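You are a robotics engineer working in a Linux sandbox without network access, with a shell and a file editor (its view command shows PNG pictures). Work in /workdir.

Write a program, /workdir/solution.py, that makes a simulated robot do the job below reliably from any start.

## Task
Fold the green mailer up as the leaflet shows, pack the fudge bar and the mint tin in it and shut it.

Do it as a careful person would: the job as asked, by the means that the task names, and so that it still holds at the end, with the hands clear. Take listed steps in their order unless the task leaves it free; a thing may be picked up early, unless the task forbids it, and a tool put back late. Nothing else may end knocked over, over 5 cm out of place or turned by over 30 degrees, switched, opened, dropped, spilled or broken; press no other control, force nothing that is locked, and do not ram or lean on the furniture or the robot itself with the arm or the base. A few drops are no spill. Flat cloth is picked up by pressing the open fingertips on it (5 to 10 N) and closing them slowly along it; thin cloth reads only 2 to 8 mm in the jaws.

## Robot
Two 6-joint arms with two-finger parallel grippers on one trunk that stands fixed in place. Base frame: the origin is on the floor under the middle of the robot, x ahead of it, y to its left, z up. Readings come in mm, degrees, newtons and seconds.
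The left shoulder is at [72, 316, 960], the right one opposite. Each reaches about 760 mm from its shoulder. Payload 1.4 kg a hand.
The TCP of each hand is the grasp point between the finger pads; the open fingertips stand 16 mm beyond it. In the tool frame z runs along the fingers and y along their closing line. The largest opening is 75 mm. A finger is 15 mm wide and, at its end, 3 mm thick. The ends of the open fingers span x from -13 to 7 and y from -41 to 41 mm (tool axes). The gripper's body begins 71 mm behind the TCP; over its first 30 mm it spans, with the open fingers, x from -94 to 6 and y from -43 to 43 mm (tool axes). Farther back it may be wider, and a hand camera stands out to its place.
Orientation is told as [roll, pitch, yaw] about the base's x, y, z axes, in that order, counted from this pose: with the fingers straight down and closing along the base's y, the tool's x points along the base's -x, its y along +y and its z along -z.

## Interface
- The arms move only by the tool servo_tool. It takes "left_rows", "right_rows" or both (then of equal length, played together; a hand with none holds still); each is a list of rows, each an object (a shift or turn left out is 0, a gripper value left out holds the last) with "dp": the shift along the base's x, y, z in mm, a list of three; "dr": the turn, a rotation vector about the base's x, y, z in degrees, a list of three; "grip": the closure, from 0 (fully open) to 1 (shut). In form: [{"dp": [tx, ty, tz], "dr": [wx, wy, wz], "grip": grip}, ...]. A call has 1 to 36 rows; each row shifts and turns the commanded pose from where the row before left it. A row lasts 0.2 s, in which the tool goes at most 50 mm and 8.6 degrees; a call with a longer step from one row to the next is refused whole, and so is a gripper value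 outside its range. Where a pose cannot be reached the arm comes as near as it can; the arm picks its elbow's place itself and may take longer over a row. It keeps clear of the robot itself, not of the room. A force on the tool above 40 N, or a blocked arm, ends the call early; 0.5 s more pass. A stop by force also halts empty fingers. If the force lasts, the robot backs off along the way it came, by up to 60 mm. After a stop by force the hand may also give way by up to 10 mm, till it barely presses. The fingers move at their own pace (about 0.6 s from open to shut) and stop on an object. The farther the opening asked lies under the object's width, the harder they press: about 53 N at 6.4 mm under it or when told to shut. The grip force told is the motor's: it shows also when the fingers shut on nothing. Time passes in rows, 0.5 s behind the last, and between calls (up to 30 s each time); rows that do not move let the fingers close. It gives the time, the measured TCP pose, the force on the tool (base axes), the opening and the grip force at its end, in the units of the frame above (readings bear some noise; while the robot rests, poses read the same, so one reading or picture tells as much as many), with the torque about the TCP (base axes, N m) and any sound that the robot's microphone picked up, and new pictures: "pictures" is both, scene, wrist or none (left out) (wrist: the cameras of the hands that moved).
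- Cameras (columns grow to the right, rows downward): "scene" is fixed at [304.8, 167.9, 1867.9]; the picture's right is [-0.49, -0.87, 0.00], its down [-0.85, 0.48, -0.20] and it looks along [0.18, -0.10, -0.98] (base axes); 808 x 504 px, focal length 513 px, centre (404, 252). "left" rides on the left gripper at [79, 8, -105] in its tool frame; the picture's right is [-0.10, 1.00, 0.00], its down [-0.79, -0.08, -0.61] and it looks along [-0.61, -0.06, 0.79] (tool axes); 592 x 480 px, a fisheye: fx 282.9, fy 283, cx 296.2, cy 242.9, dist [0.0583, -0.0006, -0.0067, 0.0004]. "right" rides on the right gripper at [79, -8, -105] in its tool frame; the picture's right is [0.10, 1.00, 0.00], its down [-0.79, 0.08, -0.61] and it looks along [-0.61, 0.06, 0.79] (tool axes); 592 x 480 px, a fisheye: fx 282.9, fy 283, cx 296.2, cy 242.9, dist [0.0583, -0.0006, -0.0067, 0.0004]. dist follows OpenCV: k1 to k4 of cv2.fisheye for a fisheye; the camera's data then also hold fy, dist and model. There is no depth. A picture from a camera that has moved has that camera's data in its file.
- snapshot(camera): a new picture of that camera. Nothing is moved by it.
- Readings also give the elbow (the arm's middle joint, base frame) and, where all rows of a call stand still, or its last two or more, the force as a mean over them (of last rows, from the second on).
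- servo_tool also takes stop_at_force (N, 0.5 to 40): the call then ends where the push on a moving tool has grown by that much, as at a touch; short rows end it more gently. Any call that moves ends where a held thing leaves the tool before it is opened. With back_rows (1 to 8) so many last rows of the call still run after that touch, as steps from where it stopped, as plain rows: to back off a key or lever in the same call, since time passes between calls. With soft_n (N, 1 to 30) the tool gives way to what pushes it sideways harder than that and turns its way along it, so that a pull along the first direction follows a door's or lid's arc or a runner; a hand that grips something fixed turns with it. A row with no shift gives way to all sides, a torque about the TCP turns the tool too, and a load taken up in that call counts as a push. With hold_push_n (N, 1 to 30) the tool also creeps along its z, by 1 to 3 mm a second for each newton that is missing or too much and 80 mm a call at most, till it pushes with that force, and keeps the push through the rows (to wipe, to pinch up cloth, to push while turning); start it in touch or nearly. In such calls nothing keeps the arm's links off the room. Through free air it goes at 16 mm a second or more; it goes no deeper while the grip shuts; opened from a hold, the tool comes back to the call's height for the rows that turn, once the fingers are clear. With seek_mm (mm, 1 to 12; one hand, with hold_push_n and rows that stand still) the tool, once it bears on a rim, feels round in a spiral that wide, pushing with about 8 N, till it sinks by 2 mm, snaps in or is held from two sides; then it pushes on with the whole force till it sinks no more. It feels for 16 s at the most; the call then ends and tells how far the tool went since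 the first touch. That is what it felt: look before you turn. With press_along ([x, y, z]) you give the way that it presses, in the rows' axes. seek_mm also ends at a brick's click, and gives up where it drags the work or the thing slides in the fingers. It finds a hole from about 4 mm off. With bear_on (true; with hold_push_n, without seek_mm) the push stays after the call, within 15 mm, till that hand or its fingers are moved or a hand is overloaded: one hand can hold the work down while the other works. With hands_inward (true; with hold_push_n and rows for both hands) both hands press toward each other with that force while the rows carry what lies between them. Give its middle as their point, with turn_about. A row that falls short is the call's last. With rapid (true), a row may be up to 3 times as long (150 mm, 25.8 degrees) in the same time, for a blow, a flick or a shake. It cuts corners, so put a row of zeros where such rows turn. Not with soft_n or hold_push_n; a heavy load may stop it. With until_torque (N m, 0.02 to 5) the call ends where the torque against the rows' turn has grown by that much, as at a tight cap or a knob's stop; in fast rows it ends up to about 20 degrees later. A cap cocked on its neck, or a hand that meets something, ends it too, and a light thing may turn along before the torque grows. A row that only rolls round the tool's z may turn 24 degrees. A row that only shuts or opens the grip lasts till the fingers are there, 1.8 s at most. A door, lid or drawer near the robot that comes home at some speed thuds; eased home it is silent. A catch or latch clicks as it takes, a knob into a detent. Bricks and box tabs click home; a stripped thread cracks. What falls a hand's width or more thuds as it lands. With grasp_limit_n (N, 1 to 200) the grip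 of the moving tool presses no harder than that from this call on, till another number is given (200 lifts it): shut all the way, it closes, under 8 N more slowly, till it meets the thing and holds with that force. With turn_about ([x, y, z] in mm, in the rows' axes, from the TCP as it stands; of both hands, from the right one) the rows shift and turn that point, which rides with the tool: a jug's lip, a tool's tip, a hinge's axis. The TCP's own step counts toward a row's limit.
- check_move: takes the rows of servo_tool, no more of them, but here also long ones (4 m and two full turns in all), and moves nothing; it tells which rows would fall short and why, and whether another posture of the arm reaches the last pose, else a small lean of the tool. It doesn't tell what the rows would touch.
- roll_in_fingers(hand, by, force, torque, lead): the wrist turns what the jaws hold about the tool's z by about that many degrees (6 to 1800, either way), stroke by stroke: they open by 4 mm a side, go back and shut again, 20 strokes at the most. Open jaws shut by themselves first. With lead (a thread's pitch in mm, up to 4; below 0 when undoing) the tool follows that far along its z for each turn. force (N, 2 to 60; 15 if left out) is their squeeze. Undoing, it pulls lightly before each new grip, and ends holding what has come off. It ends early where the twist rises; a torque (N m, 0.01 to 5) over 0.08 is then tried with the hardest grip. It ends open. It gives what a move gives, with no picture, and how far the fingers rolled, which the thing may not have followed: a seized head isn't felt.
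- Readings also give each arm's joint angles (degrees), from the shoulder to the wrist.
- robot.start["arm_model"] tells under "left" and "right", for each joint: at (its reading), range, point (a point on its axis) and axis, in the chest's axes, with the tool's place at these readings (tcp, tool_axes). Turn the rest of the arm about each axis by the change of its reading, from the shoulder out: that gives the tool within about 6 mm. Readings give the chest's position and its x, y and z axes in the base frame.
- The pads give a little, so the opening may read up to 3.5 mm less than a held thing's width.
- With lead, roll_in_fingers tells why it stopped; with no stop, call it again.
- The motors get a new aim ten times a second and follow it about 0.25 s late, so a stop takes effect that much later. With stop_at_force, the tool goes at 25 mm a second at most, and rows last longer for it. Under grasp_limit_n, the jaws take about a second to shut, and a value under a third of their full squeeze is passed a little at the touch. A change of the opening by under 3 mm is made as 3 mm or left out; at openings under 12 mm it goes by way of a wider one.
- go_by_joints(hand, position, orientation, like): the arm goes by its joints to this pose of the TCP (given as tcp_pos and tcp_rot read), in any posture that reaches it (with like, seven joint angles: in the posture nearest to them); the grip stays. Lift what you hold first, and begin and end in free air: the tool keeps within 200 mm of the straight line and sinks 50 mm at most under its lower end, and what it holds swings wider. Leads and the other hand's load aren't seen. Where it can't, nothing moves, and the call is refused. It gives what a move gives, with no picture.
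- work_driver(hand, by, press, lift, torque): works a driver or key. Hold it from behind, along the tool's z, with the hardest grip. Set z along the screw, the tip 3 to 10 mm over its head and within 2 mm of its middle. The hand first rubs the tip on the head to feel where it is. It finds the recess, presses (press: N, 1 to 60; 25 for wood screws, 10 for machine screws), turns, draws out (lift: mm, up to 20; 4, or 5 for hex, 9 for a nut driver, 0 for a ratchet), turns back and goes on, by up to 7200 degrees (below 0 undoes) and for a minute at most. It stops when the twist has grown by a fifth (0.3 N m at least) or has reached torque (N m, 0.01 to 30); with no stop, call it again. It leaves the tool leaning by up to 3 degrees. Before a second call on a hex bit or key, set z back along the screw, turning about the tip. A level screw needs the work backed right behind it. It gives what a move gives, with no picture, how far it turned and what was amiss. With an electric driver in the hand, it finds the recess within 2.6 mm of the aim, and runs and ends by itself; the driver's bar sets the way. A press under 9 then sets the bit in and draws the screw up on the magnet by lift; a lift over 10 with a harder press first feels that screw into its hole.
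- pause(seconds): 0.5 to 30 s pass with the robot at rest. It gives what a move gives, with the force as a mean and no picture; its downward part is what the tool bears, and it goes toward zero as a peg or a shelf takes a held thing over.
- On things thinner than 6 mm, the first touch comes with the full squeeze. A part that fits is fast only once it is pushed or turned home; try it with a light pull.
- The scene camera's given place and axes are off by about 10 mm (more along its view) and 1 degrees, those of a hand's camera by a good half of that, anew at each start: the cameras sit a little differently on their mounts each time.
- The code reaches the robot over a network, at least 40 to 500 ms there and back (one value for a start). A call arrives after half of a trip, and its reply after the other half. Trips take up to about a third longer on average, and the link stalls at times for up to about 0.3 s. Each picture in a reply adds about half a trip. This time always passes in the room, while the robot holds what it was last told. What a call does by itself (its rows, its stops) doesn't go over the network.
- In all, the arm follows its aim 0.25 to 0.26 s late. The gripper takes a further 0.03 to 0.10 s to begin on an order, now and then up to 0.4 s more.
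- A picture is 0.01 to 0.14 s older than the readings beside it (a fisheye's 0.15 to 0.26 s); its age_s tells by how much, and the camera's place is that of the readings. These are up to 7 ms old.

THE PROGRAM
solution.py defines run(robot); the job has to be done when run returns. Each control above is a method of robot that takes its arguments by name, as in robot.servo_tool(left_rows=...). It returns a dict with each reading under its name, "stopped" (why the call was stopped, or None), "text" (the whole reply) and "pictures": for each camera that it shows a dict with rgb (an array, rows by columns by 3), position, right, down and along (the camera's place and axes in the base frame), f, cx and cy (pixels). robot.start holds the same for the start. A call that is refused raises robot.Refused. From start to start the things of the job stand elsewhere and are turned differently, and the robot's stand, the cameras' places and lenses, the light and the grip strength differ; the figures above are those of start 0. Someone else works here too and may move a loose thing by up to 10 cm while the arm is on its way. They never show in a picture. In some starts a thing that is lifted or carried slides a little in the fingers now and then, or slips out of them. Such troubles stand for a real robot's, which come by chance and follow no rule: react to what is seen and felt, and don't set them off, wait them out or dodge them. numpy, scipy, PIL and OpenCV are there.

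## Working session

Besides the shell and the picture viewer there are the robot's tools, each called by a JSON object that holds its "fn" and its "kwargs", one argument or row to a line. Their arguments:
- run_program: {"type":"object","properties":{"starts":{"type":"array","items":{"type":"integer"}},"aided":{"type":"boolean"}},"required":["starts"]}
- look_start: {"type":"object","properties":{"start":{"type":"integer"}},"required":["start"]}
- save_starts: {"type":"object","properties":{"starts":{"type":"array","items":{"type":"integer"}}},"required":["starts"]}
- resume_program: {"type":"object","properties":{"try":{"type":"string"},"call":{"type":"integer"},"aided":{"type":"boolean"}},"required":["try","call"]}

Start 0 reads:
t: 0.0
left_tcp_pos: [182.8, 530.4, 951.6]
left_tcp_rot: [0.9, 0.1, 0.0]
left_wrist_force: [0.6, 0.4, 0.6]
left_moment: [-0.02, 0.0, -0.03]
left_width: 75.0
left_finger_force: 0.0
left_joint angles: [-53.7, 2.5, 0.0, 108.5, 68.3, 90.7, -53.7]
left_elbow: [78.9, 324.8, 1223.9]
right_tcp_pos: [308.5, -371.4, 948.9]
right_tcp_rot: [-0.4, 0.5, 0.0]
right_wrist_force: [-0.2, -0.3, -0.5]
right_moment: [-0.01, -0.01, -0.02]
right_width: 75.0
right_finger_force: 0.0
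right_joint angles: [-13.4, 7.1, 0.0, 104.2, 69.1, 90.5, -13.5]
right_elbow: [111.1, -312.0, 1222.0]
chest position: [-0.0, 0.0, 959.9]
chest axes: [[1.0, 0.0, 0.0], [0.0, 1.0, 0.0], [0.0, 0.0, 1.0]]
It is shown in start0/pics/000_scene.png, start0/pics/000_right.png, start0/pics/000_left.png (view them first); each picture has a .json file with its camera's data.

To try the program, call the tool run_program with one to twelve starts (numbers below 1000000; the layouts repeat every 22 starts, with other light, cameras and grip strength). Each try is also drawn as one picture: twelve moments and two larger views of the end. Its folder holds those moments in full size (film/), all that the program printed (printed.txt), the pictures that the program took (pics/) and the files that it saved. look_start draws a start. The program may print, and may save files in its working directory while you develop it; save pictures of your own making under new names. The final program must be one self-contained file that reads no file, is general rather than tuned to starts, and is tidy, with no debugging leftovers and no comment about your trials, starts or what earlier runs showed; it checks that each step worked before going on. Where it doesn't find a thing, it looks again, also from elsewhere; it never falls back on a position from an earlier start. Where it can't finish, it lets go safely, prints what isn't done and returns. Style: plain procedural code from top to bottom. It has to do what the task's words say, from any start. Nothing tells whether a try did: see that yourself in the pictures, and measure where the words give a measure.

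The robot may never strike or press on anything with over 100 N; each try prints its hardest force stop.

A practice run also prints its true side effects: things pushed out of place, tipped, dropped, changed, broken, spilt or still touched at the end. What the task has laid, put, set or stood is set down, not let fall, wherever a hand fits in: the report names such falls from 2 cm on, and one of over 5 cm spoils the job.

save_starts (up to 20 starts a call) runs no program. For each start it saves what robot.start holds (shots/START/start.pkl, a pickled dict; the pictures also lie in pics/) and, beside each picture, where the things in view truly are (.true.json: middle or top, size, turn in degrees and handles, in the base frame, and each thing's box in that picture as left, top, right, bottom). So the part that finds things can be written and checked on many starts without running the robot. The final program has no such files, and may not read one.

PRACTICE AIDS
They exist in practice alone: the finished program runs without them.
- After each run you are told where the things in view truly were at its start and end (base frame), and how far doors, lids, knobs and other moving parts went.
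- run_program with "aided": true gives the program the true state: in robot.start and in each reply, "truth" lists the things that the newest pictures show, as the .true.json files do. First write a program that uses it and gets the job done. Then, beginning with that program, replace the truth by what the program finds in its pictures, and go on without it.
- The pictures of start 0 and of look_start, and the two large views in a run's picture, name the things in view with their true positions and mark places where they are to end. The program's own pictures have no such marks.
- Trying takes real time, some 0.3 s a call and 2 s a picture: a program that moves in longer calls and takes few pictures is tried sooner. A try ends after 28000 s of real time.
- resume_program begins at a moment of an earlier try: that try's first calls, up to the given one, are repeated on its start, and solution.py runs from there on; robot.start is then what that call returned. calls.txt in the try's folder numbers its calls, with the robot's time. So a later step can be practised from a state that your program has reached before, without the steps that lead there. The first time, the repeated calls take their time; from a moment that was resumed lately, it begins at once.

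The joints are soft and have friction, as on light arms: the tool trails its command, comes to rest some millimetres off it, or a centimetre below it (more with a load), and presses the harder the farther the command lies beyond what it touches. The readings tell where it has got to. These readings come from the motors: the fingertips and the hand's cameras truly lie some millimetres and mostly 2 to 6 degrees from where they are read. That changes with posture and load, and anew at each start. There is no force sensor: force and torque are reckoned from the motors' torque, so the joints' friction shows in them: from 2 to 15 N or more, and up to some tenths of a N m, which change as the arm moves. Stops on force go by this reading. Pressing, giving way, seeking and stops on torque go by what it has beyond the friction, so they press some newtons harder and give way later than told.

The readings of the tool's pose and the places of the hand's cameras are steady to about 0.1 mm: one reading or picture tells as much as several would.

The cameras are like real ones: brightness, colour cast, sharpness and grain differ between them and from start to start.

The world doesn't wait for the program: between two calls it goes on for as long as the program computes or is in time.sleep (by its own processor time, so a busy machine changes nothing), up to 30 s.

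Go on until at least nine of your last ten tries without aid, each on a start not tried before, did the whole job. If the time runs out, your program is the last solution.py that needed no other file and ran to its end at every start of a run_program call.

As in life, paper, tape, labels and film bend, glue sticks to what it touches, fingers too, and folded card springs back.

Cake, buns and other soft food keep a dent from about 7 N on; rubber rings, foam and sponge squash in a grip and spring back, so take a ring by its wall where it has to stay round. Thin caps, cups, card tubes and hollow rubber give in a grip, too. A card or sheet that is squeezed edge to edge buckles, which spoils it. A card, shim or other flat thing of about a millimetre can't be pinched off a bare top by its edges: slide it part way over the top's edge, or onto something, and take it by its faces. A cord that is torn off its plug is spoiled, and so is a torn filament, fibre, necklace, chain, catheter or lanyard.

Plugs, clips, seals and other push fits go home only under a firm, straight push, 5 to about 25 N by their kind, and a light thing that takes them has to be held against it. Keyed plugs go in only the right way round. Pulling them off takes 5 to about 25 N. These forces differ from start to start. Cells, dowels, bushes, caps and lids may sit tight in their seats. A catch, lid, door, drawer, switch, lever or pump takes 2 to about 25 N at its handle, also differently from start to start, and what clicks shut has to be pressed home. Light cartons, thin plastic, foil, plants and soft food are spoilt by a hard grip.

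```bash
cd /workdir; ls -laR . | head -50; cat start0/pics/*.json; nproc; free -g; python3 -V; pip list 2>/dev/null
```

```text
.:
total 16
drwxr-xr-x  4 agent agent 4096 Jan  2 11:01 .
drwxr-xr-x 22 root  root  4096 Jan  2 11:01 ..
drwxr-xr-x  2 agent agent 4096 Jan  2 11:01 pics
drwxr-xr-x  3 agent agent 4096 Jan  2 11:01 start0

./pics:
total 8
drwxr-xr-x 2 agent agent 4096 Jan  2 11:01 .
drwxr-xr-x 4 agent agent 4096 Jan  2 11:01 ..

./start0:
total 12
drwxr-xr-x 3 agent agent 4096 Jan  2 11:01 .
drwxr-xr-x 4 agent agent 4096 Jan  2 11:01 ..
drwxr-xr-x 2 agent agent 4096 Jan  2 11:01 pics

./start0/pics:
total 1360
drwxr-xr-x 2 agent agent   4096 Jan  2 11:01 .
drwxr-xr-x 3 agent agent   4096 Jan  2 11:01 ..
-rw-r--r-- 1 agent agent    272 Jan  1  1970 000_left.json
-rw-r--r-- 1 agent agent 311231 Jan  1  1970 000_left.png
-rw-r--r-- 1 agent agent    274 Jan  1  1970 000_right.json
-rw-r--r-- 1 agent agent 431646 Jan  1  1970 000_right.png
-rw-r--r-- 1 agent agent    195 Jan  1  1970 000_scene.json
-rw-r--r-- 1 agent agent 624204 Jan  1  1970 000_scene.png
{"position": [104.0, 536.2, 1056.0], "right": [0.0975, 0.9951, 0.017], "down": [0.7886, -0.0877, 0.6086], "along": [0.6072, -0.046, -0.7933], "f": 282.9, "cx": 296.2, "cy": 242.9, "fy": 283.0, "dist": [0.0583, -0.0006, -0.0067, 0.0004], "model": "fisheye", "age_s": 0.237}{"position": [230.6, -379.0, 1054.1], "right": [-0.0977, 0.9952, -0.0046], "down": [0.792, 0.0805, 0.6052], "along": [0.6026, 0.0555, -0.7961], "f": 282.9, "cx": 296.2, "cy": 242.9, "fy": 283.0, "dist": [0.0583, -0.0006, -0.0067, 0.0004], "model": "fisheye", "age_s": 0.186}{"position": [304.8, 167.9, 1867.9], "right": [-0.4895, -0.872, 0.0], "down": [-0.8537, 0.4792, -0.2037], "along": [0.1776, -0.0997, -0.979], "f": 512.9, "cx": 404.0, "cy": 252.0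, "age_s": 0.089}2
               total        used        free      shared  buff/cache   available
Mem:               3           0           3           0           0           3
Swap:              0           0           0
Python 3.13.15
```

View /workdir/start0/pics/000_scene.png

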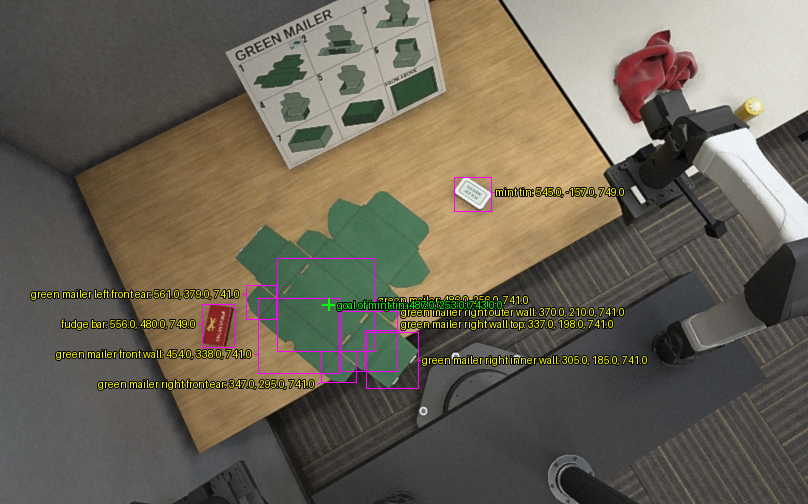

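View /workdir/start0/pics/000_right.png

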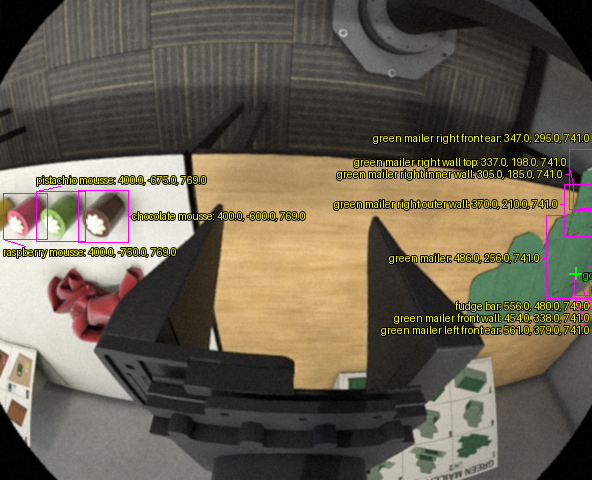

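View /workdir/start0/pics/000_left.png

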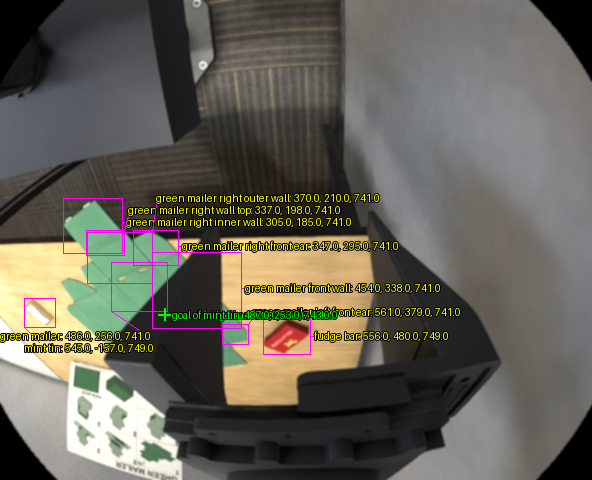

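{"fn": "save_starts", "kwargs": {
  "starts": [0,1,2,3,4,5,6,7,8,9,10,11,12,13,14,15,16,17,18,19]
}}

```text
shots/0: start.pkl, pics/000_scene.true.json, pics/000_right.true.json, pics/000_left.true.json
shots/1: start.pkl, pics/000_scene.true.json, pics/000_right.true.json, pics/000_left.true.json
shots/2: start.pkl, pics/000_scene.true.json, pics/000_right.true.json, pics/000_left.true.json
shots/3: start.pkl, pics/000_scene.true.json, pics/000_right.true.json, pics/000_left.true.json
shots/4: start.pkl, pics/000_scene.true.json, pics/000_right.true.json, pics/000_left.true.json
shots/5: start.pkl, pics/000_scene.true.json, pics/000_right.true.json, pics/000_left.true.json
shots/6: start.pkl, pics/000_scene.true.json, pics/000_right.true.json, pics/000_left.true.json
shots/7: start.pkl, pics/000_scene.true.json, pics/000_right.true.json, pics/000_left.true.json
shots/8: start.pkl, pics/000_scene.true.json, pics/000_right.true.json, pics/000_left.true.json
shots/9: start.pkl, pics/000_scene.true.json, pics/000_right.true.json, pics/000_left.true.json
shots/10: start.pkl, pics/000_scene.true.json, pics/000_right.true.json, pics/000_left.true.json
shots/11: start.pkl, pics/000_scene.true.json, pics/000_right.true.json, pics/000_left.true.json
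shots/12: start.pkl, pics/000_scene.true.json, pics/000_right.true.json, pics/000_left.true.json
shots/13: start.pkl, pics/000_scene.true.json, pics/000_right.true.json, pics/000_left.true.json
shots/14: start.pkl, pics/000_scene.true.json, pics/000_right.true.json, pics/000_left.true.json
shots/15: start.pkl, pics/000_scene.true.json, pics/000_right.true.json, pics/000_left.true.json
shots/16: start.pkl, pics/000_scene.true.json, pics/000_right.true.json, pics/000_left.true.json
shots/17: start.pkl, pics/000_scene.true.json, pics/000_right.true.json, pics/000_left.true.json
shots/18: start.pkl, pics/000_scene.true.json, pics/000_right.true.json, pics/000_left.true.json
shots/19: start.pkl, pics/000_scene.true.json, pics/000_right.true.json, pics/000_left.true.json
```

```bash
cd /workdir; ls -la shots/0 shots/0/pics; cat shots/0/pics/000_scene.true.json; echo; python3 -c "
import pickle,pprint
s=pickle.load(open('shots/0/start.pkl','rb'))
for k,v in s.items():
    if k=='pictures':
        for c,p in v.items(): print(c,{a:(b if a!='rgb' else b.shape) for a,b in p.items()})
    else: print(k,':',v)
"; python3 -c "import numpy,scipy,cv2,PIL;print(numpy.__version__,scipy.__version__,cv2.__version__,PIL.__version__)"; python3 -c "import matplotlib"; python3 -c "import mujoco"
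```

```text
shots/0:
total 2876
drwxr-xr-x  3 agent agent    4096 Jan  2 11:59 .
drwxr-xr-x 22 agent agent    4096 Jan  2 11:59 ..
drwxr-xr-x  2 agent agent    4096 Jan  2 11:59 pics
-rw-r--r--  1 agent agent 2931452 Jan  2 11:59 start.pkl

shots/0/pics:
total 1380
drwxr-xr-x 2 agent agent   4096 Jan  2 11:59 .
drwxr-xr-x 3 agent agent   4096 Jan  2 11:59 ..
-rw-r--r-- 1 agent agent    272 Jan  1  1970 000_left.json
-rw-r--r-- 1 agent agent 308421 Jan  1  1970 000_left.png
-rw-r--r-- 1 agent agent   2499 Jan  1  1970 000_left.true.json
-rw-r--r-- 1 agent agent    274 Jan  1  1970 000_right.json
-rw-r--r-- 1 agent agent 434645 Jan  1  1970 000_right.png
-rw-r--r-- 1 agent agent   2556 Jan  1  1970 000_right.true.json
-rw-r--r-- 1 agent agent    195 Jan  1  1970 000_scene.json
-rw-r--r-- 1 agent agent 630453 Jan  1  1970 000_scene.png
-rw-r--r-- 1 agent agent   2504 Jan  1  1970 000_scene.true.json
{"time_s": 0.0, "things": [{"name": "green mailer", "centre": [486.0, 256.0, 741.0], "size": [186.0, 113.0, 3.0], "yaw": -158.0, "tilt": 0, "foot_top_z": [740.0, 743.0], "box": [277, 258, 374, 351]}, {"name": "fudge bar", "centre": [556.0, 480.0, 749.0], "size": [85.0, 48.0, 18.0], "yaw": -37.0, "tilt": 0, "foot_top_z": [740.0, 758.0], "box": [202, 304, 234, 347]}, {"name": "green mailer inside", "top": [487.0, 253.0, 743.0], "size": [142.0, 86.0], "yaw": -158.0}, {"name": "mint tin", "centre": [545.0, -157.0, 749.0], "size": [76.0, 48.0, 18.0], "yaw": 26.0, "tilt": 0, "foot_top_z": [740.0, 758.0], "box": [454, 177, 491, 211]}, {"name": "chocolate mousse", "centre": [400.0, -600.0, 769.0], "size": [44.0, 44.0, 58.0], "yaw": -90.0, "tilt": 0, "foot_top_z": [740.0, 798.0]}, {"name": "green mailer right front ear", "centre": [347.0, 295.0, 741.0], "handles": [[330.0, 284.0, 741.0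]], "moves": "turns", "axis": [-0.37, 0.93, 0.0], "pivot": [370.0, 306.0, 741.0], "now": -0.0, "shut_open": [90.0, 0.0], "box": [321, 351, 356, 382]}, {"name": "pistachio mousse", "centre": [400.0, -675.0, 769.0], "size": [44.0, 44.0, 58.0], "yaw": -90.0, "tilt": 0, "foot_top_z": [740.0, 798.0]}, {"name": "green mailer front wall", "centre": [454.0, 338.0, 741.0], "moves": "turns", "axis": [0.93, 0.37, 0.0], "pivot": [465.0, 309.0, 741.0], "now": 0.0, "shut_open": [90.0, 0.0], "box": [258, 298, 339, 373]}, {"name": "green mailer right inner wall", "centre": [305.0, 185.0, 741.0], "handles": [[284.0, 176.0, 741.0]], "moves": "turns", "axis": [-0.37, 0.93, 0.0], "pivot": [334.0, 196.0, 741.0], "now": -0.0, "shut_open": [90.0, 0.0], "box": [366, 332, 418, 388]}, {"name": "green mailer right wall top", "centre": [337.0, 198.0, 741.0], "moves": "turns", "axis": [-0.37, 0.93, 0.0], "pivot": [340.0, 199.0, 741.0], "now": -0.0, "shut_open": [90.0, 0.0], "box": [364, 330, 397, 371]}, {"name": "green mailer right outer wall", "centre": [370.0, 210.0, 741.0], "moves": "turns", "axis": [-0.37, 0.93, 0.0], "pivot": [399.0, 222.0, 741.0], "now": -0.0, "shut_open": [90.0, 0.0], "box": [341, 311, 397, 371]}, {"name": "raspberry mousse", "centre": [400.0, -750.0, 769.0], "size": [44.0, 44.0, 58.0], "yaw": -90.0, "tilt": 0, "foot_top_z": [740.0, 798.0]}, {"name": "green mailer left front ear", "centre": [561.0, 379.0, 741.0], "handles": [[580.0, 383.0, 741.0]], "moves": "turns", "axis": [0.37, -0.93, 0.0], "pivot": [537.0, 372.0, 741.0], "now": -0.0, "shut_open": [90.0, 0.0], "box": [246, 285, 276, 319]}]}
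stopped : None
text : t: 0.0
left_tcp_pos: [182.8, 530.4, 951.6]
left_tcp_rot: [0.9, 0.1, 0.0]
left_wrist_force: [0.6, 0.4, 0.6]
left_moment: [-0.02, 0.0, -0.03]
left_width: 75.0
left_finger_force: 0.0
left_joint angles: [-53.7, 2.5, 0.0, 108.5, 68.3, 90.7, -53.7]
left_elbow: [78.9, 324.8, 1223.9]
right_tcp_pos: [308.5, -371.4, 948.9]
right_tcp_rot: [-0.4, 0.5, 0.0]
right_wrist_force: [-0.2, -0.3, -0.5]
right_moment: [-0.01, -0.01, -0.02]
right_width: 75.0
right_finger_force: 0.0
right_joint angles: [-13.4, 7.1, 0.0, 104.2, 69.1, 90.5, -13.5]
right_elbow: [111.1, -312.0, 1222.0]
chest position: [-0.0, 0.0, 959.9]
chest axes: [[1.0, 0.0, 0.0], [0.0, 1.0, 0.0], [0.0, 0.0, 1.0]]
t : 0.0
left_tcp_pos : [182.8, 530.4, 951.6]
left_tcp_rot : [0.9, 0.1, 0.0]
left_wrist_force : [0.6, 0.4, 0.6]
left_moment : [-0.02, 0.0, -0.03]
left_width : 75.0
left_finger_force : 0.0
left_joint angles : [-53.7, 2.5, 0.0, 108.5, 68.3, 90.7, -53.7]
left_elbow : [78.9, 324.8, 1223.9]
right_tcp_pos : [308.5, -371.4, 948.9]
right_tcp_rot : [-0.4, 0.5, 0.0]
right_wrist_force : [-0.2, -0.3, -0.5]
right_moment : [-0.01, -0.01, -0.02]
right_width : 75.0
right_finger_force : 0.0
right_joint angles : [-13.4, 7.1, 0.0, 104.2, 69.1, 90.5, -13.5]
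right_elbow : [111.1, -312.0, 1222.0]
chest position : [-0.0, 0.0, 959.9]
chest axes : [[1.0, 0.0, 0.0], [0.0, 1.0, 0.0], [0.0, 0.0, 1.0]]
scene {'position': array([ 304.8,  167.9, 1867.9]), 'right': array([-0.4895, -0.872 ,  0.    ]), 'down': array([-0.8537,  0.4792, -0.2037]), 'along': array([ 0.1776, -0.0997, -0.979 ]), 'f': 512.9, 'cx': 404.0, 'cy': 252.0, 'age_s': 0.089, 'rgb': (504, 808, 3)}
right {'position': array([ 230.6, -379. , 1054.1]), 'right': array([-0.0977,  0.9952, -0.0046]), 'down': array([0.792 , 0.0805, 0.6052]), 'along': array([ 0.6026,  0.0555, -0.7961]), 'f': 282.9, 'cx': 296.2, 'cy': 242.9, 'fy': 283.0, 'dist': array([ 0.0583, -0.0006, -0.0067,  0.0004]), 'model': 'fisheye', 'age_s': 0.186, 'rgb': (480, 592, 3)}
left {'position': array([ 104. ,  536.2, 1056. ]), 'right': array([0.0975, 0.9951, 0.017 ]), 'down': array([ 0.7886, -0.0877,  0.6086]), 'along': array([ 0.6072, -0.046 , -0.7933]), 'f': 282.9, 'cx': 296.2, 'cy': 242.9, 'fy': 283.0, 'dist': array([ 0.0583, -0.0006, -0.0067,  0.0004]), 'model': 'fisheye', 'age_s': 0.237, 'rgb': (480, 592, 3)}
arm_model : {'left': {'at': [-53.74, 2.52, 0.0, 108.47, 68.33, 90.66, -53.71], 'range': [[-148.0, 173.0], [-88.0, 118.0], [0.0, 0.0], [2.0, 175.0], [-88.0, 88.0], [2.0, 178.0], [-118.0, 118.0]], 'point': [[60.0, 300.0, -40.9], [71.8, 316.1, 0.0], [71.8, 316.1, 0.0], [78.7, 325.5, 263.7], [226.7, 527.3, 232.0], [250.6, 559.8, 158.4], [227.1, 528.5, 122.7]], 'axis': [[0.0, 0.0, -1.0], [-0.8063, 0.5915, 0.0], [0.0, 0.0, 0.0], [-0.8063, 0.5915, 0.0], [-0.8063, 0.5915, 0.0], [0.5914, 0.8063, 0.0117], [0.0024, -0.0163, 0.9999]], 'slides': [False, False, False, False, False, False, False], 'tcp': [182.8, 530.6, -8.2], 'tool_axes': [[-1.0, -0.0007, 0.0023], [-0.0006, 0.9999, 0.0163], [-0.0024, 0.0163, -0.9999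]]}, 'right': {'at': [-13.44, 7.1, 0.0, 104.18, 69.08, 90.47, -13.48], 'range': [[-148.0, 173.0], [-88.0, 118.0], [0.0, 0.0], [2.0, 175.0], [-88.0, 88.0], [2.0, 178.0], [-118.0, 118.0]], 'point': [[60.0, -300.0, -40.9], [79.5, -304.6, 0.0], [79.5, -304.6, 0.0], [111.2, -312.2, 262.0], [354.4, -370.3, 228.9], [392.4, -379.4, 154.7], [353.7, -370.5, 119.6]], 'axis': [[0.0, 0.0, 1.0], [0.2324, 0.9726, 0.0], [0.0, 0.0, 0.0], [0.2324, 0.9726, 0.0], [0.2324, 0.9726, 0.0], [-0.9726, 0.2324, 0.0063], [-0.0081, -0.0066, -0.9999]], 'slides': [False, False, False, False, False, False, False], 'tcp': [308.6, -371.4, -11.0], 'tool_axes': [[-1.0, -0.0007, 0.0081], [-0.0008, 1.0, -0.0066], [-0.0081, -0.0066, -0.9999]]}}
2.3.5 1.16.1 4.12.0 12.3.0Traceback (most recent call last):
  File "<string>", line 1, in <module>
    import matplotlib
ModuleNotFoundError: No module named 'matplotlib'
```

```bash
cd /workdir; python3 -c "
import json,pickle
import numpy as np
for i in range(20):
    t=json.load(open(f'shots/{i}/pics/000_scene.true.json'))
    s=pickle.load(open(f'shots/{i}/start.pkl','rb'))
    print(i,s['left_tcp_pos'],s['right_tcp_pos'],s['chest position'],s['pictures']['scene']['position'],s['pictures']['scene']['f'])
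    for th in t['things']:
        if 'moves' in th or 'mousse' in th['name']: continue
        print('   ',th['name'],th.get('centre',th.get('top')),th['size'],th['yaw'])
"
python3 -c "
from PIL import Image
for k in range(0,20,6):
    ims=[Image.open(f'shots/{i}/pics/000_scene.png') for i in range(k,min(k+6,20))]
    W,H=ims[0].size
    o=Image.new('RGB',(W*2,H*3))
    for j,im in enumerate(ims): o.paste(im,((j%2)*W,(j//2)*H))
    o.save(f'/tmp/m{k}.png')
"
```

```text
0 [182.8, 530.4, 951.6] [308.5, -371.4, 948.9] [-0.0, 0.0, 959.9] [ 304.8  167.9 1867.9] 512.9
    green mailer [486.0, 256.0, 741.0] [186.0, 113.0, 3.0] -158.0
    fudge bar [556.0, 480.0, 749.0] [85.0, 48.0, 18.0] -37.0
    green mailer inside [487.0, 253.0, 743.0] [142.0, 86.0] -158.0
    mint tin [545.0, -157.0, 749.0] [76.0, 48.0, 18.0] 26.0
1 [329.9, 216.0, 951.2] [271.9, -27.3, 982.3] [-0.2, -0.0, 959.8] [ 205.3 -174.7 1771.6] 643.0
    green mailer [363.0, 119.0, 741.0] [186.0, 113.0, 3.0] -176.0
    fudge bar [277.0, 330.0, 749.0] [85.0, 48.0, 18.0] 164.0
    green mailer inside [363.0, 115.0, 743.0] [142.0, 86.0] -176.0
    mint tin [360.0, -280.0, 749.0] [76.0, 48.0, 18.0] -88.0
2 [355.4, 270.2, 975.6] [371.9, -456.9, 948.5] [-0.0, -0.0, 960.0] [ 342.7  -97.5 1811. ] 374.5
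    green mailer [416.0, 110.0, 741.0] [186.0, 113.0, 3.0] -80.0
    fudge bar [475.0, 385.0, 749.0] [85.0, 48.0, 18.0] 67.0
    green mailer inside [420.0, 111.0, 743.0] [142.0, 86.0] -80.0
    mint tin [527.0, -181.0, 749.0] [76.0, 48.0, 18.0] 31.0Traceback (most recent call last):
  File "<string>", line 10, in <module>
    print('   ',th['name'],th.get('centre',th.get('top')),th['size'],th['yaw'])
                                                          ~~^^^^^^^^
KeyError: 'size'
```

View /tmp/m0.png

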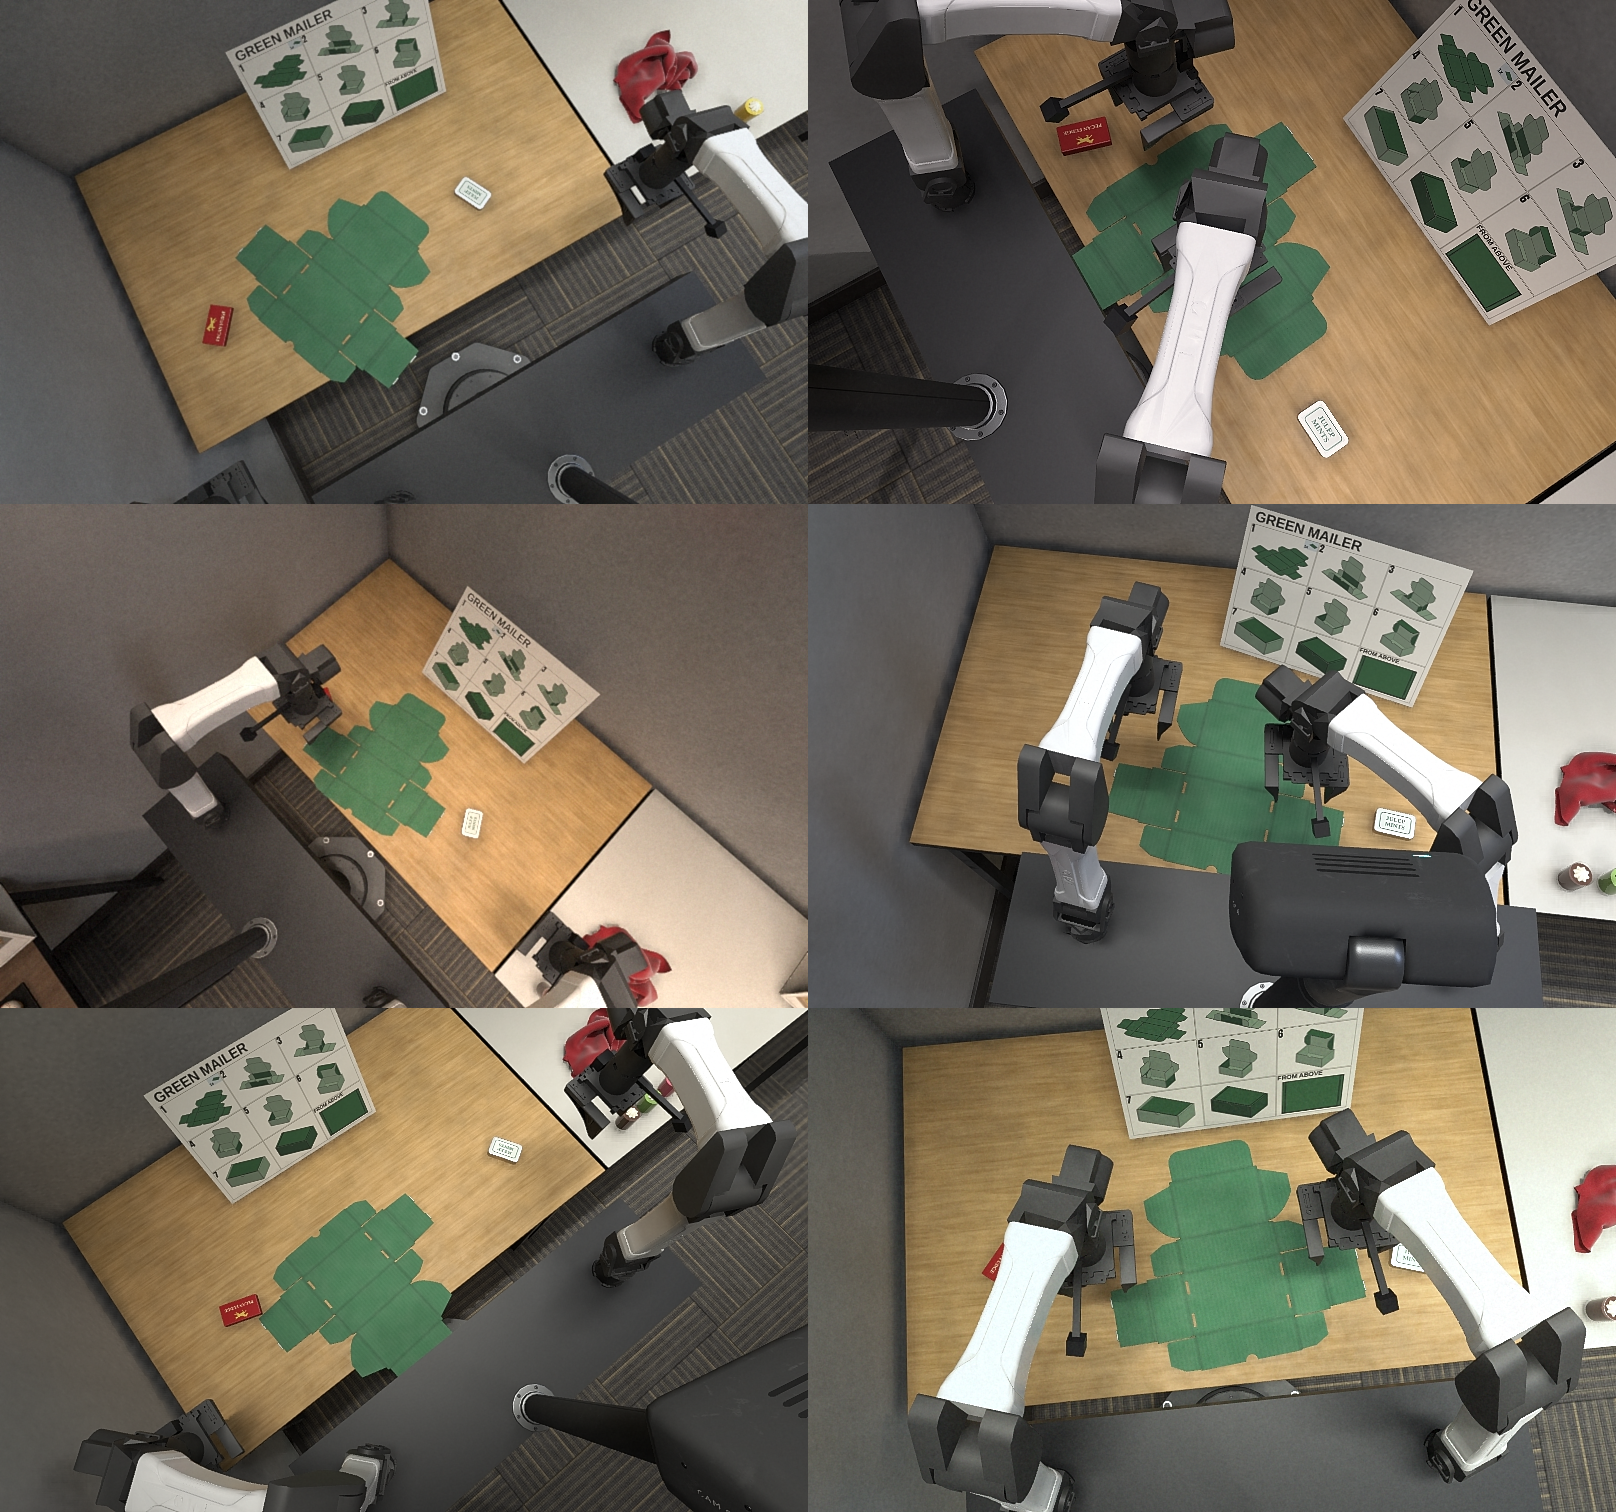

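```bash
cd /workdir; python3 -c "
import json,pickle
import numpy as np
for i in range(20):
    s=pickle.load(open(f'shots/{i}/start.pkl','rb'))
    print(i,s['left_tcp_pos'],s['right_tcp_pos'],s['pictures']['scene']['position'],s['pictures']['scene']['f'],s['pictures']['scene']['rgb'].shape,s['pictures']['left']['rgb'].shape,s['pictures']['left']['f'],s['pictures']['left'].get('model'))
    seen={}
    for c in ['scene','left','right']:
      t=json.load(open(f'shots/{i}/pics/000_{c}.true.json'))
      for th in t['things']: seen[th['name']]=th
    o=''
    for n in ['green mailer','fudge bar','mint tin']:
        th=seen.get(n)
        if th: o+=f\"   {n} {th['centre']} {th['yaw']} {th['size'] if n=='green mailer' else ''}\"
    print(o)
    if i<4: print([n for n in seen])
"

```

```text
0 [182.8, 530.4, 951.6] [308.5, -371.4, 948.9] [ 304.8  167.9 1867.9] 512.9 (504, 808, 3) (480, 592, 3) 282.9 fisheye
   green mailer [486.0, 256.0, 741.0] -158.0 [186.0, 113.0, 3.0]   fudge bar [556.0, 480.0, 749.0] -37.0    mint tin [545.0, -157.0, 749.0] 26.0 
['green mailer', 'fudge bar', 'green mailer inside', 'mint tin', 'chocolate mousse', 'green mailer right front ear', 'pistachio mousse', 'green mailer front wall', 'green mailer right inner wall', 'green mailer right wall top', 'green mailer right outer wall', 'raspberry mousse', 'green mailer left front ear']
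1 [329.9, 216.0, 951.2] [271.9, -27.3, 982.3] [ 205.3 -174.7 1771.6] 643.0 (504, 808, 3) (480, 592, 3) 282.9 fisheye
   green mailer [363.0, 119.0, 741.0] -176.0 [186.0, 113.0, 3.0]   fudge bar [277.0, 330.0, 749.0] 164.0    mint tin [360.0, -280.0, 749.0] -88.0 
['green mailer', 'fudge bar', 'green mailer inside', 'mint tin', 'green mailer front wall', 'green mailer right front ear', 'green mailer right lid wing', 'green mailer right back ear', 'green mailer right outer wall', 'green mailer left front ear', 'green mailer lid', 'green mailer back wall', 'green mailer right wall top', 'green mailer left outer wall', 'green mailer tuck flap', 'green mailer right inner wall']
2 [355.4, 270.2, 975.6] [371.9, -456.9, 948.5] [ 342.7  -97.5 1811. ] 374.5 (504, 808, 3) (480, 592, 3) 282.9 fisheye
   green mailer [416.0, 110.0, 741.0] -80.0 [186.0, 113.0, 3.0]   fudge bar [475.0, 385.0, 749.0] 67.0    mint tin [527.0, -181.0, 749.0] 31.0 
['green mailer', 'fudge bar', 'green mailer inside', 'mint tin', 'chocolate mousse', 'green mailer left wall top', 'green mailer left inner wall', 'green mailer left outer wall', 'green mailer left front ear', 'green mailer left back ear', 'pistachio mousse', 'green mailer front wall', 'green mailer back wall', 'green mailer left lid wing', 'raspberry mousse', 'red napkin']
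3 [340.0, 255.2, 1012.9] [272.0, -19.7, 976.2] [-107.9   97.1 2010.5] 692.4 (504, 808, 3) (480, 592, 3) 282.9 fisheye
   green mailer [312.0, 98.0, 741.0] -96.0 [186.0, 113.0, 3.0]   fudge bar [442.0, 396.0, 749.0] -150.0    mint tin [320.0, -225.0, 749.0] -97.0 
['green mailer', 'fudge bar', 'green mailer inside', 'mint tin', 'green mailer right outer wall', 'green mailer right wall top', 'green mailer right front ear', 'green mailer right inner wall', 'green mailer right back ear', 'green mailer front wall', 'green mailer left wall top', 'green mailer left outer wall', 'green mailer left inner wall', 'green mailer left back ear', 'green mailer back wall', 'green mailer left front ear']
4 [234.5, 494.2, 951.0] [285.6, -431.5, 998.7] [ 157.7  163.7 1806.9] 470.1 (504, 808, 3) (480, 592, 3) 282.9 fisheye
   green mailer [424.0, 114.0, 741.0] 94.0 [186.0, 113.0, 3.0]   fudge bar [496.0, 361.0, 749.0] 72.0    mint tin [425.0, -365.0, 749.0] 31.0 
5 [347.7, 191.8, 952.5] [360.6, -159.1, 951.6] [ 231.1   47.7 1798.7] 584.9 (504, 808, 3) (480, 592, 3) 282.9 fisheye
   green mailer [343.0, -16.0, 741.0] -84.0 [186.0, 113.0, 3.0]   fudge bar [443.0, 392.0, 749.0] 143.0    mint tin [378.0, -335.0, 749.0] -107.0 
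6 [284.4, 276.2, 1002.1] [272.6, -21.0, 950.9] [ 294.9    6.4 1773.6] 445.5 (504, 808, 3) (480, 592, 3) 282.9 fisheye
   green mailer [447.0, 123.0, 741.0] -145.0 [186.0, 113.0, 3.0]   fudge bar [330.0, 312.0, 749.0] -75.0    mint tin [332.0, -123.0, 749.0] 11.0 
7 [318.2, 98.6, 978.6] [311.2, -117.1, 951.7] [ 271.8 -105.2 1810.4] 692.4 (504, 808, 3) (480, 592, 3) 282.9 fisheye
   green mailer [488.0, -33.0, 741.0] -56.0 [186.0, 113.0, 3.0]   fudge bar [431.0, 329.0, 749.0] -3.0    mint tin [452.0, -339.0, 749.0] 124.0 
8 [366.6, 464.1, 952.2] [322.1, -227.4, 951.9] [ 195.4  196.5 1844.2] 545.6 (504, 808, 3) (480, 592, 3) 282.9 fisheye
   green mailer [483.0, -111.0, 741.0] -1.0 [186.0, 113.0, 3.0]   fudge bar [448.0, 249.0, 749.0] -77.0    mint tin [318.0, -384.0, 749.0] -94.0 
9 [314.3, 240.8, 952.4] [382.4, -439.5, 946.9] [ 260.4 -191.7 1844.1] 406.8 (504, 808, 3) (480, 592, 3) 282.9 fisheye
   green mailer [367.0, 81.0, 741.0] -103.0 [186.0, 113.0, 3.0]   fudge bar [523.0, 551.0, 749.0] 43.0    mint tin [565.0, -138.0, 749.0] 36.0 
10 [235.7, 494.0, 950.2] [263.3, -68.8, 1005.1] [ 264.9   22.8 1778. ] 667.6 (504, 808, 3) (480, 592, 3) 282.9 fisheye
   green mailer [370.0, 43.0, 741.0] -87.0 [186.0, 113.0, 3.0]   fudge bar [411.0, 405.0, 749.0] 73.0    mint tin [389.0, -255.0, 749.0] -39.0 
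11 [267.6, 51.5, 986.0] [321.4, -229.4, 978.3] [ 225.4 -206.7 1848.3] 422.0 (504, 808, 3) (480, 592, 3) 282.9 fisheye
   green mailer [420.0, -54.0, 741.0] -97.0 [186.0, 113.0, 3.0]   fudge bar [311.0, 246.0, 749.0] 164.0    mint tin [428.0, -488.0, 749.0] -123.0 
12 [304.8, 249.3, 982.2] [271.9, -28.6, 950.0] [ 294.4   41.7 1806.7] 679.5 (504, 808, 3) (480, 592, 3) 282.9 fisheye
   green mailer [454.0, 126.0, 741.0] -92.0 [186.0, 113.0, 3.0]   fudge bar [542.0, 503.0, 749.0] -158.0    mint tin [392.0, -195.0, 749.0] -7.0 
13 [241.4, 491.4, 993.2] [264.1, -66.5, 990.8] [ 173.9  -44.8 2145.9] 692.4 (504, 808, 3) (480, 592, 3) 282.9 fisheye
   green mailer [401.0, 46.0, 741.0] -73.0 [186.0, 113.0, 3.0]   fudge bar [503.0, 413.0, 749.0] 114.0    mint tin [412.0, -285.0, 749.0] 178.0 
14 [273.2, 11.4, 953.0] [295.2, -260.5, 1011.7] [ 236.2 -237.2 1791.4] 643.3 (504, 808, 3) (480, 592, 3) 282.9 fisheye
   green mailer [328.0, -155.0, 741.0] -65.0 [186.0, 113.0, 3.0]   fudge bar [308.0, 233.0, 749.0] 3.0    mint tin [522.0, -315.0, 749.0] 23.0 
15 [313.9, 110.8, 953.0] [321.2, -93.7, 951.8] [ 239.9   -8.5 1762.5] 661.7 (504, 808, 3) (480, 592, 3) 282.9 fisheye
   green mailer [419.0, 20.0, 741.0] -61.0 [186.0, 113.0, 3.0]   fudge bar [399.0, 317.0, 749.0] 122.0    mint tin [565.0, -313.0, 749.0] 69.0 
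16 [270.2, 47.5, 952.6] [340.3, -202.2, 951.3] [  -3.4 -691.4 1440.5] 692.4 (504, 808, 3) (480, 592, 3) 282.9 fisheye
   green mailer [505.0, -84.0, 741.0] 6.0 [186.0, 113.0, 3.0]   fudge bar [380.0, 235.0, 749.0] -153.0    mint tin [563.0, -403.0, 749.0] -148.0 
17 [198.4, 519.9, 951.3] [272.4, -2.4, 979.5] [ 173.7   12.3 2160.8] 692.4 (504, 808, 3) (480, 592, 3) 282.9 fisheye
   green mailer [447.0, 124.0, 741.0] -66.0 [186.0, 113.0, 3.0]   fudge bar [381.0, 483.0, 749.0] 41.0    mint tin [389.0, -149.0, 749.0] 63.0 
18 [284.7, 172.4, 1015.1] [287.9, -421.2, 984.8] [ 281.9 -143.1 1813.3] 442.0 (504, 808, 3) (480, 592, 3) 282.9 fisheye
   green mailer [416.0, 43.0, 741.0] -22.0 [186.0, 113.0, 3.0]   fudge bar [490.0, 452.0, 749.0] 18.0    mint tin [320.0, -186.0, 749.0] -49.0 
19 [259.6, 467.9, 991.0] [332.3, -524.6, 950.9] [  79.    -4.6 1807.3] 676.1 (504, 808, 3) (480, 592, 3) 282.9 fisheye
   green mailer [354.0, -18.0, 741.0] -86.0 [186.0, 113.0, 3.0]   fudge bar [378.0, 290.0, 749.0] 132.0    mint tin [559.0, -205.0, 749.0] 85.0 
```

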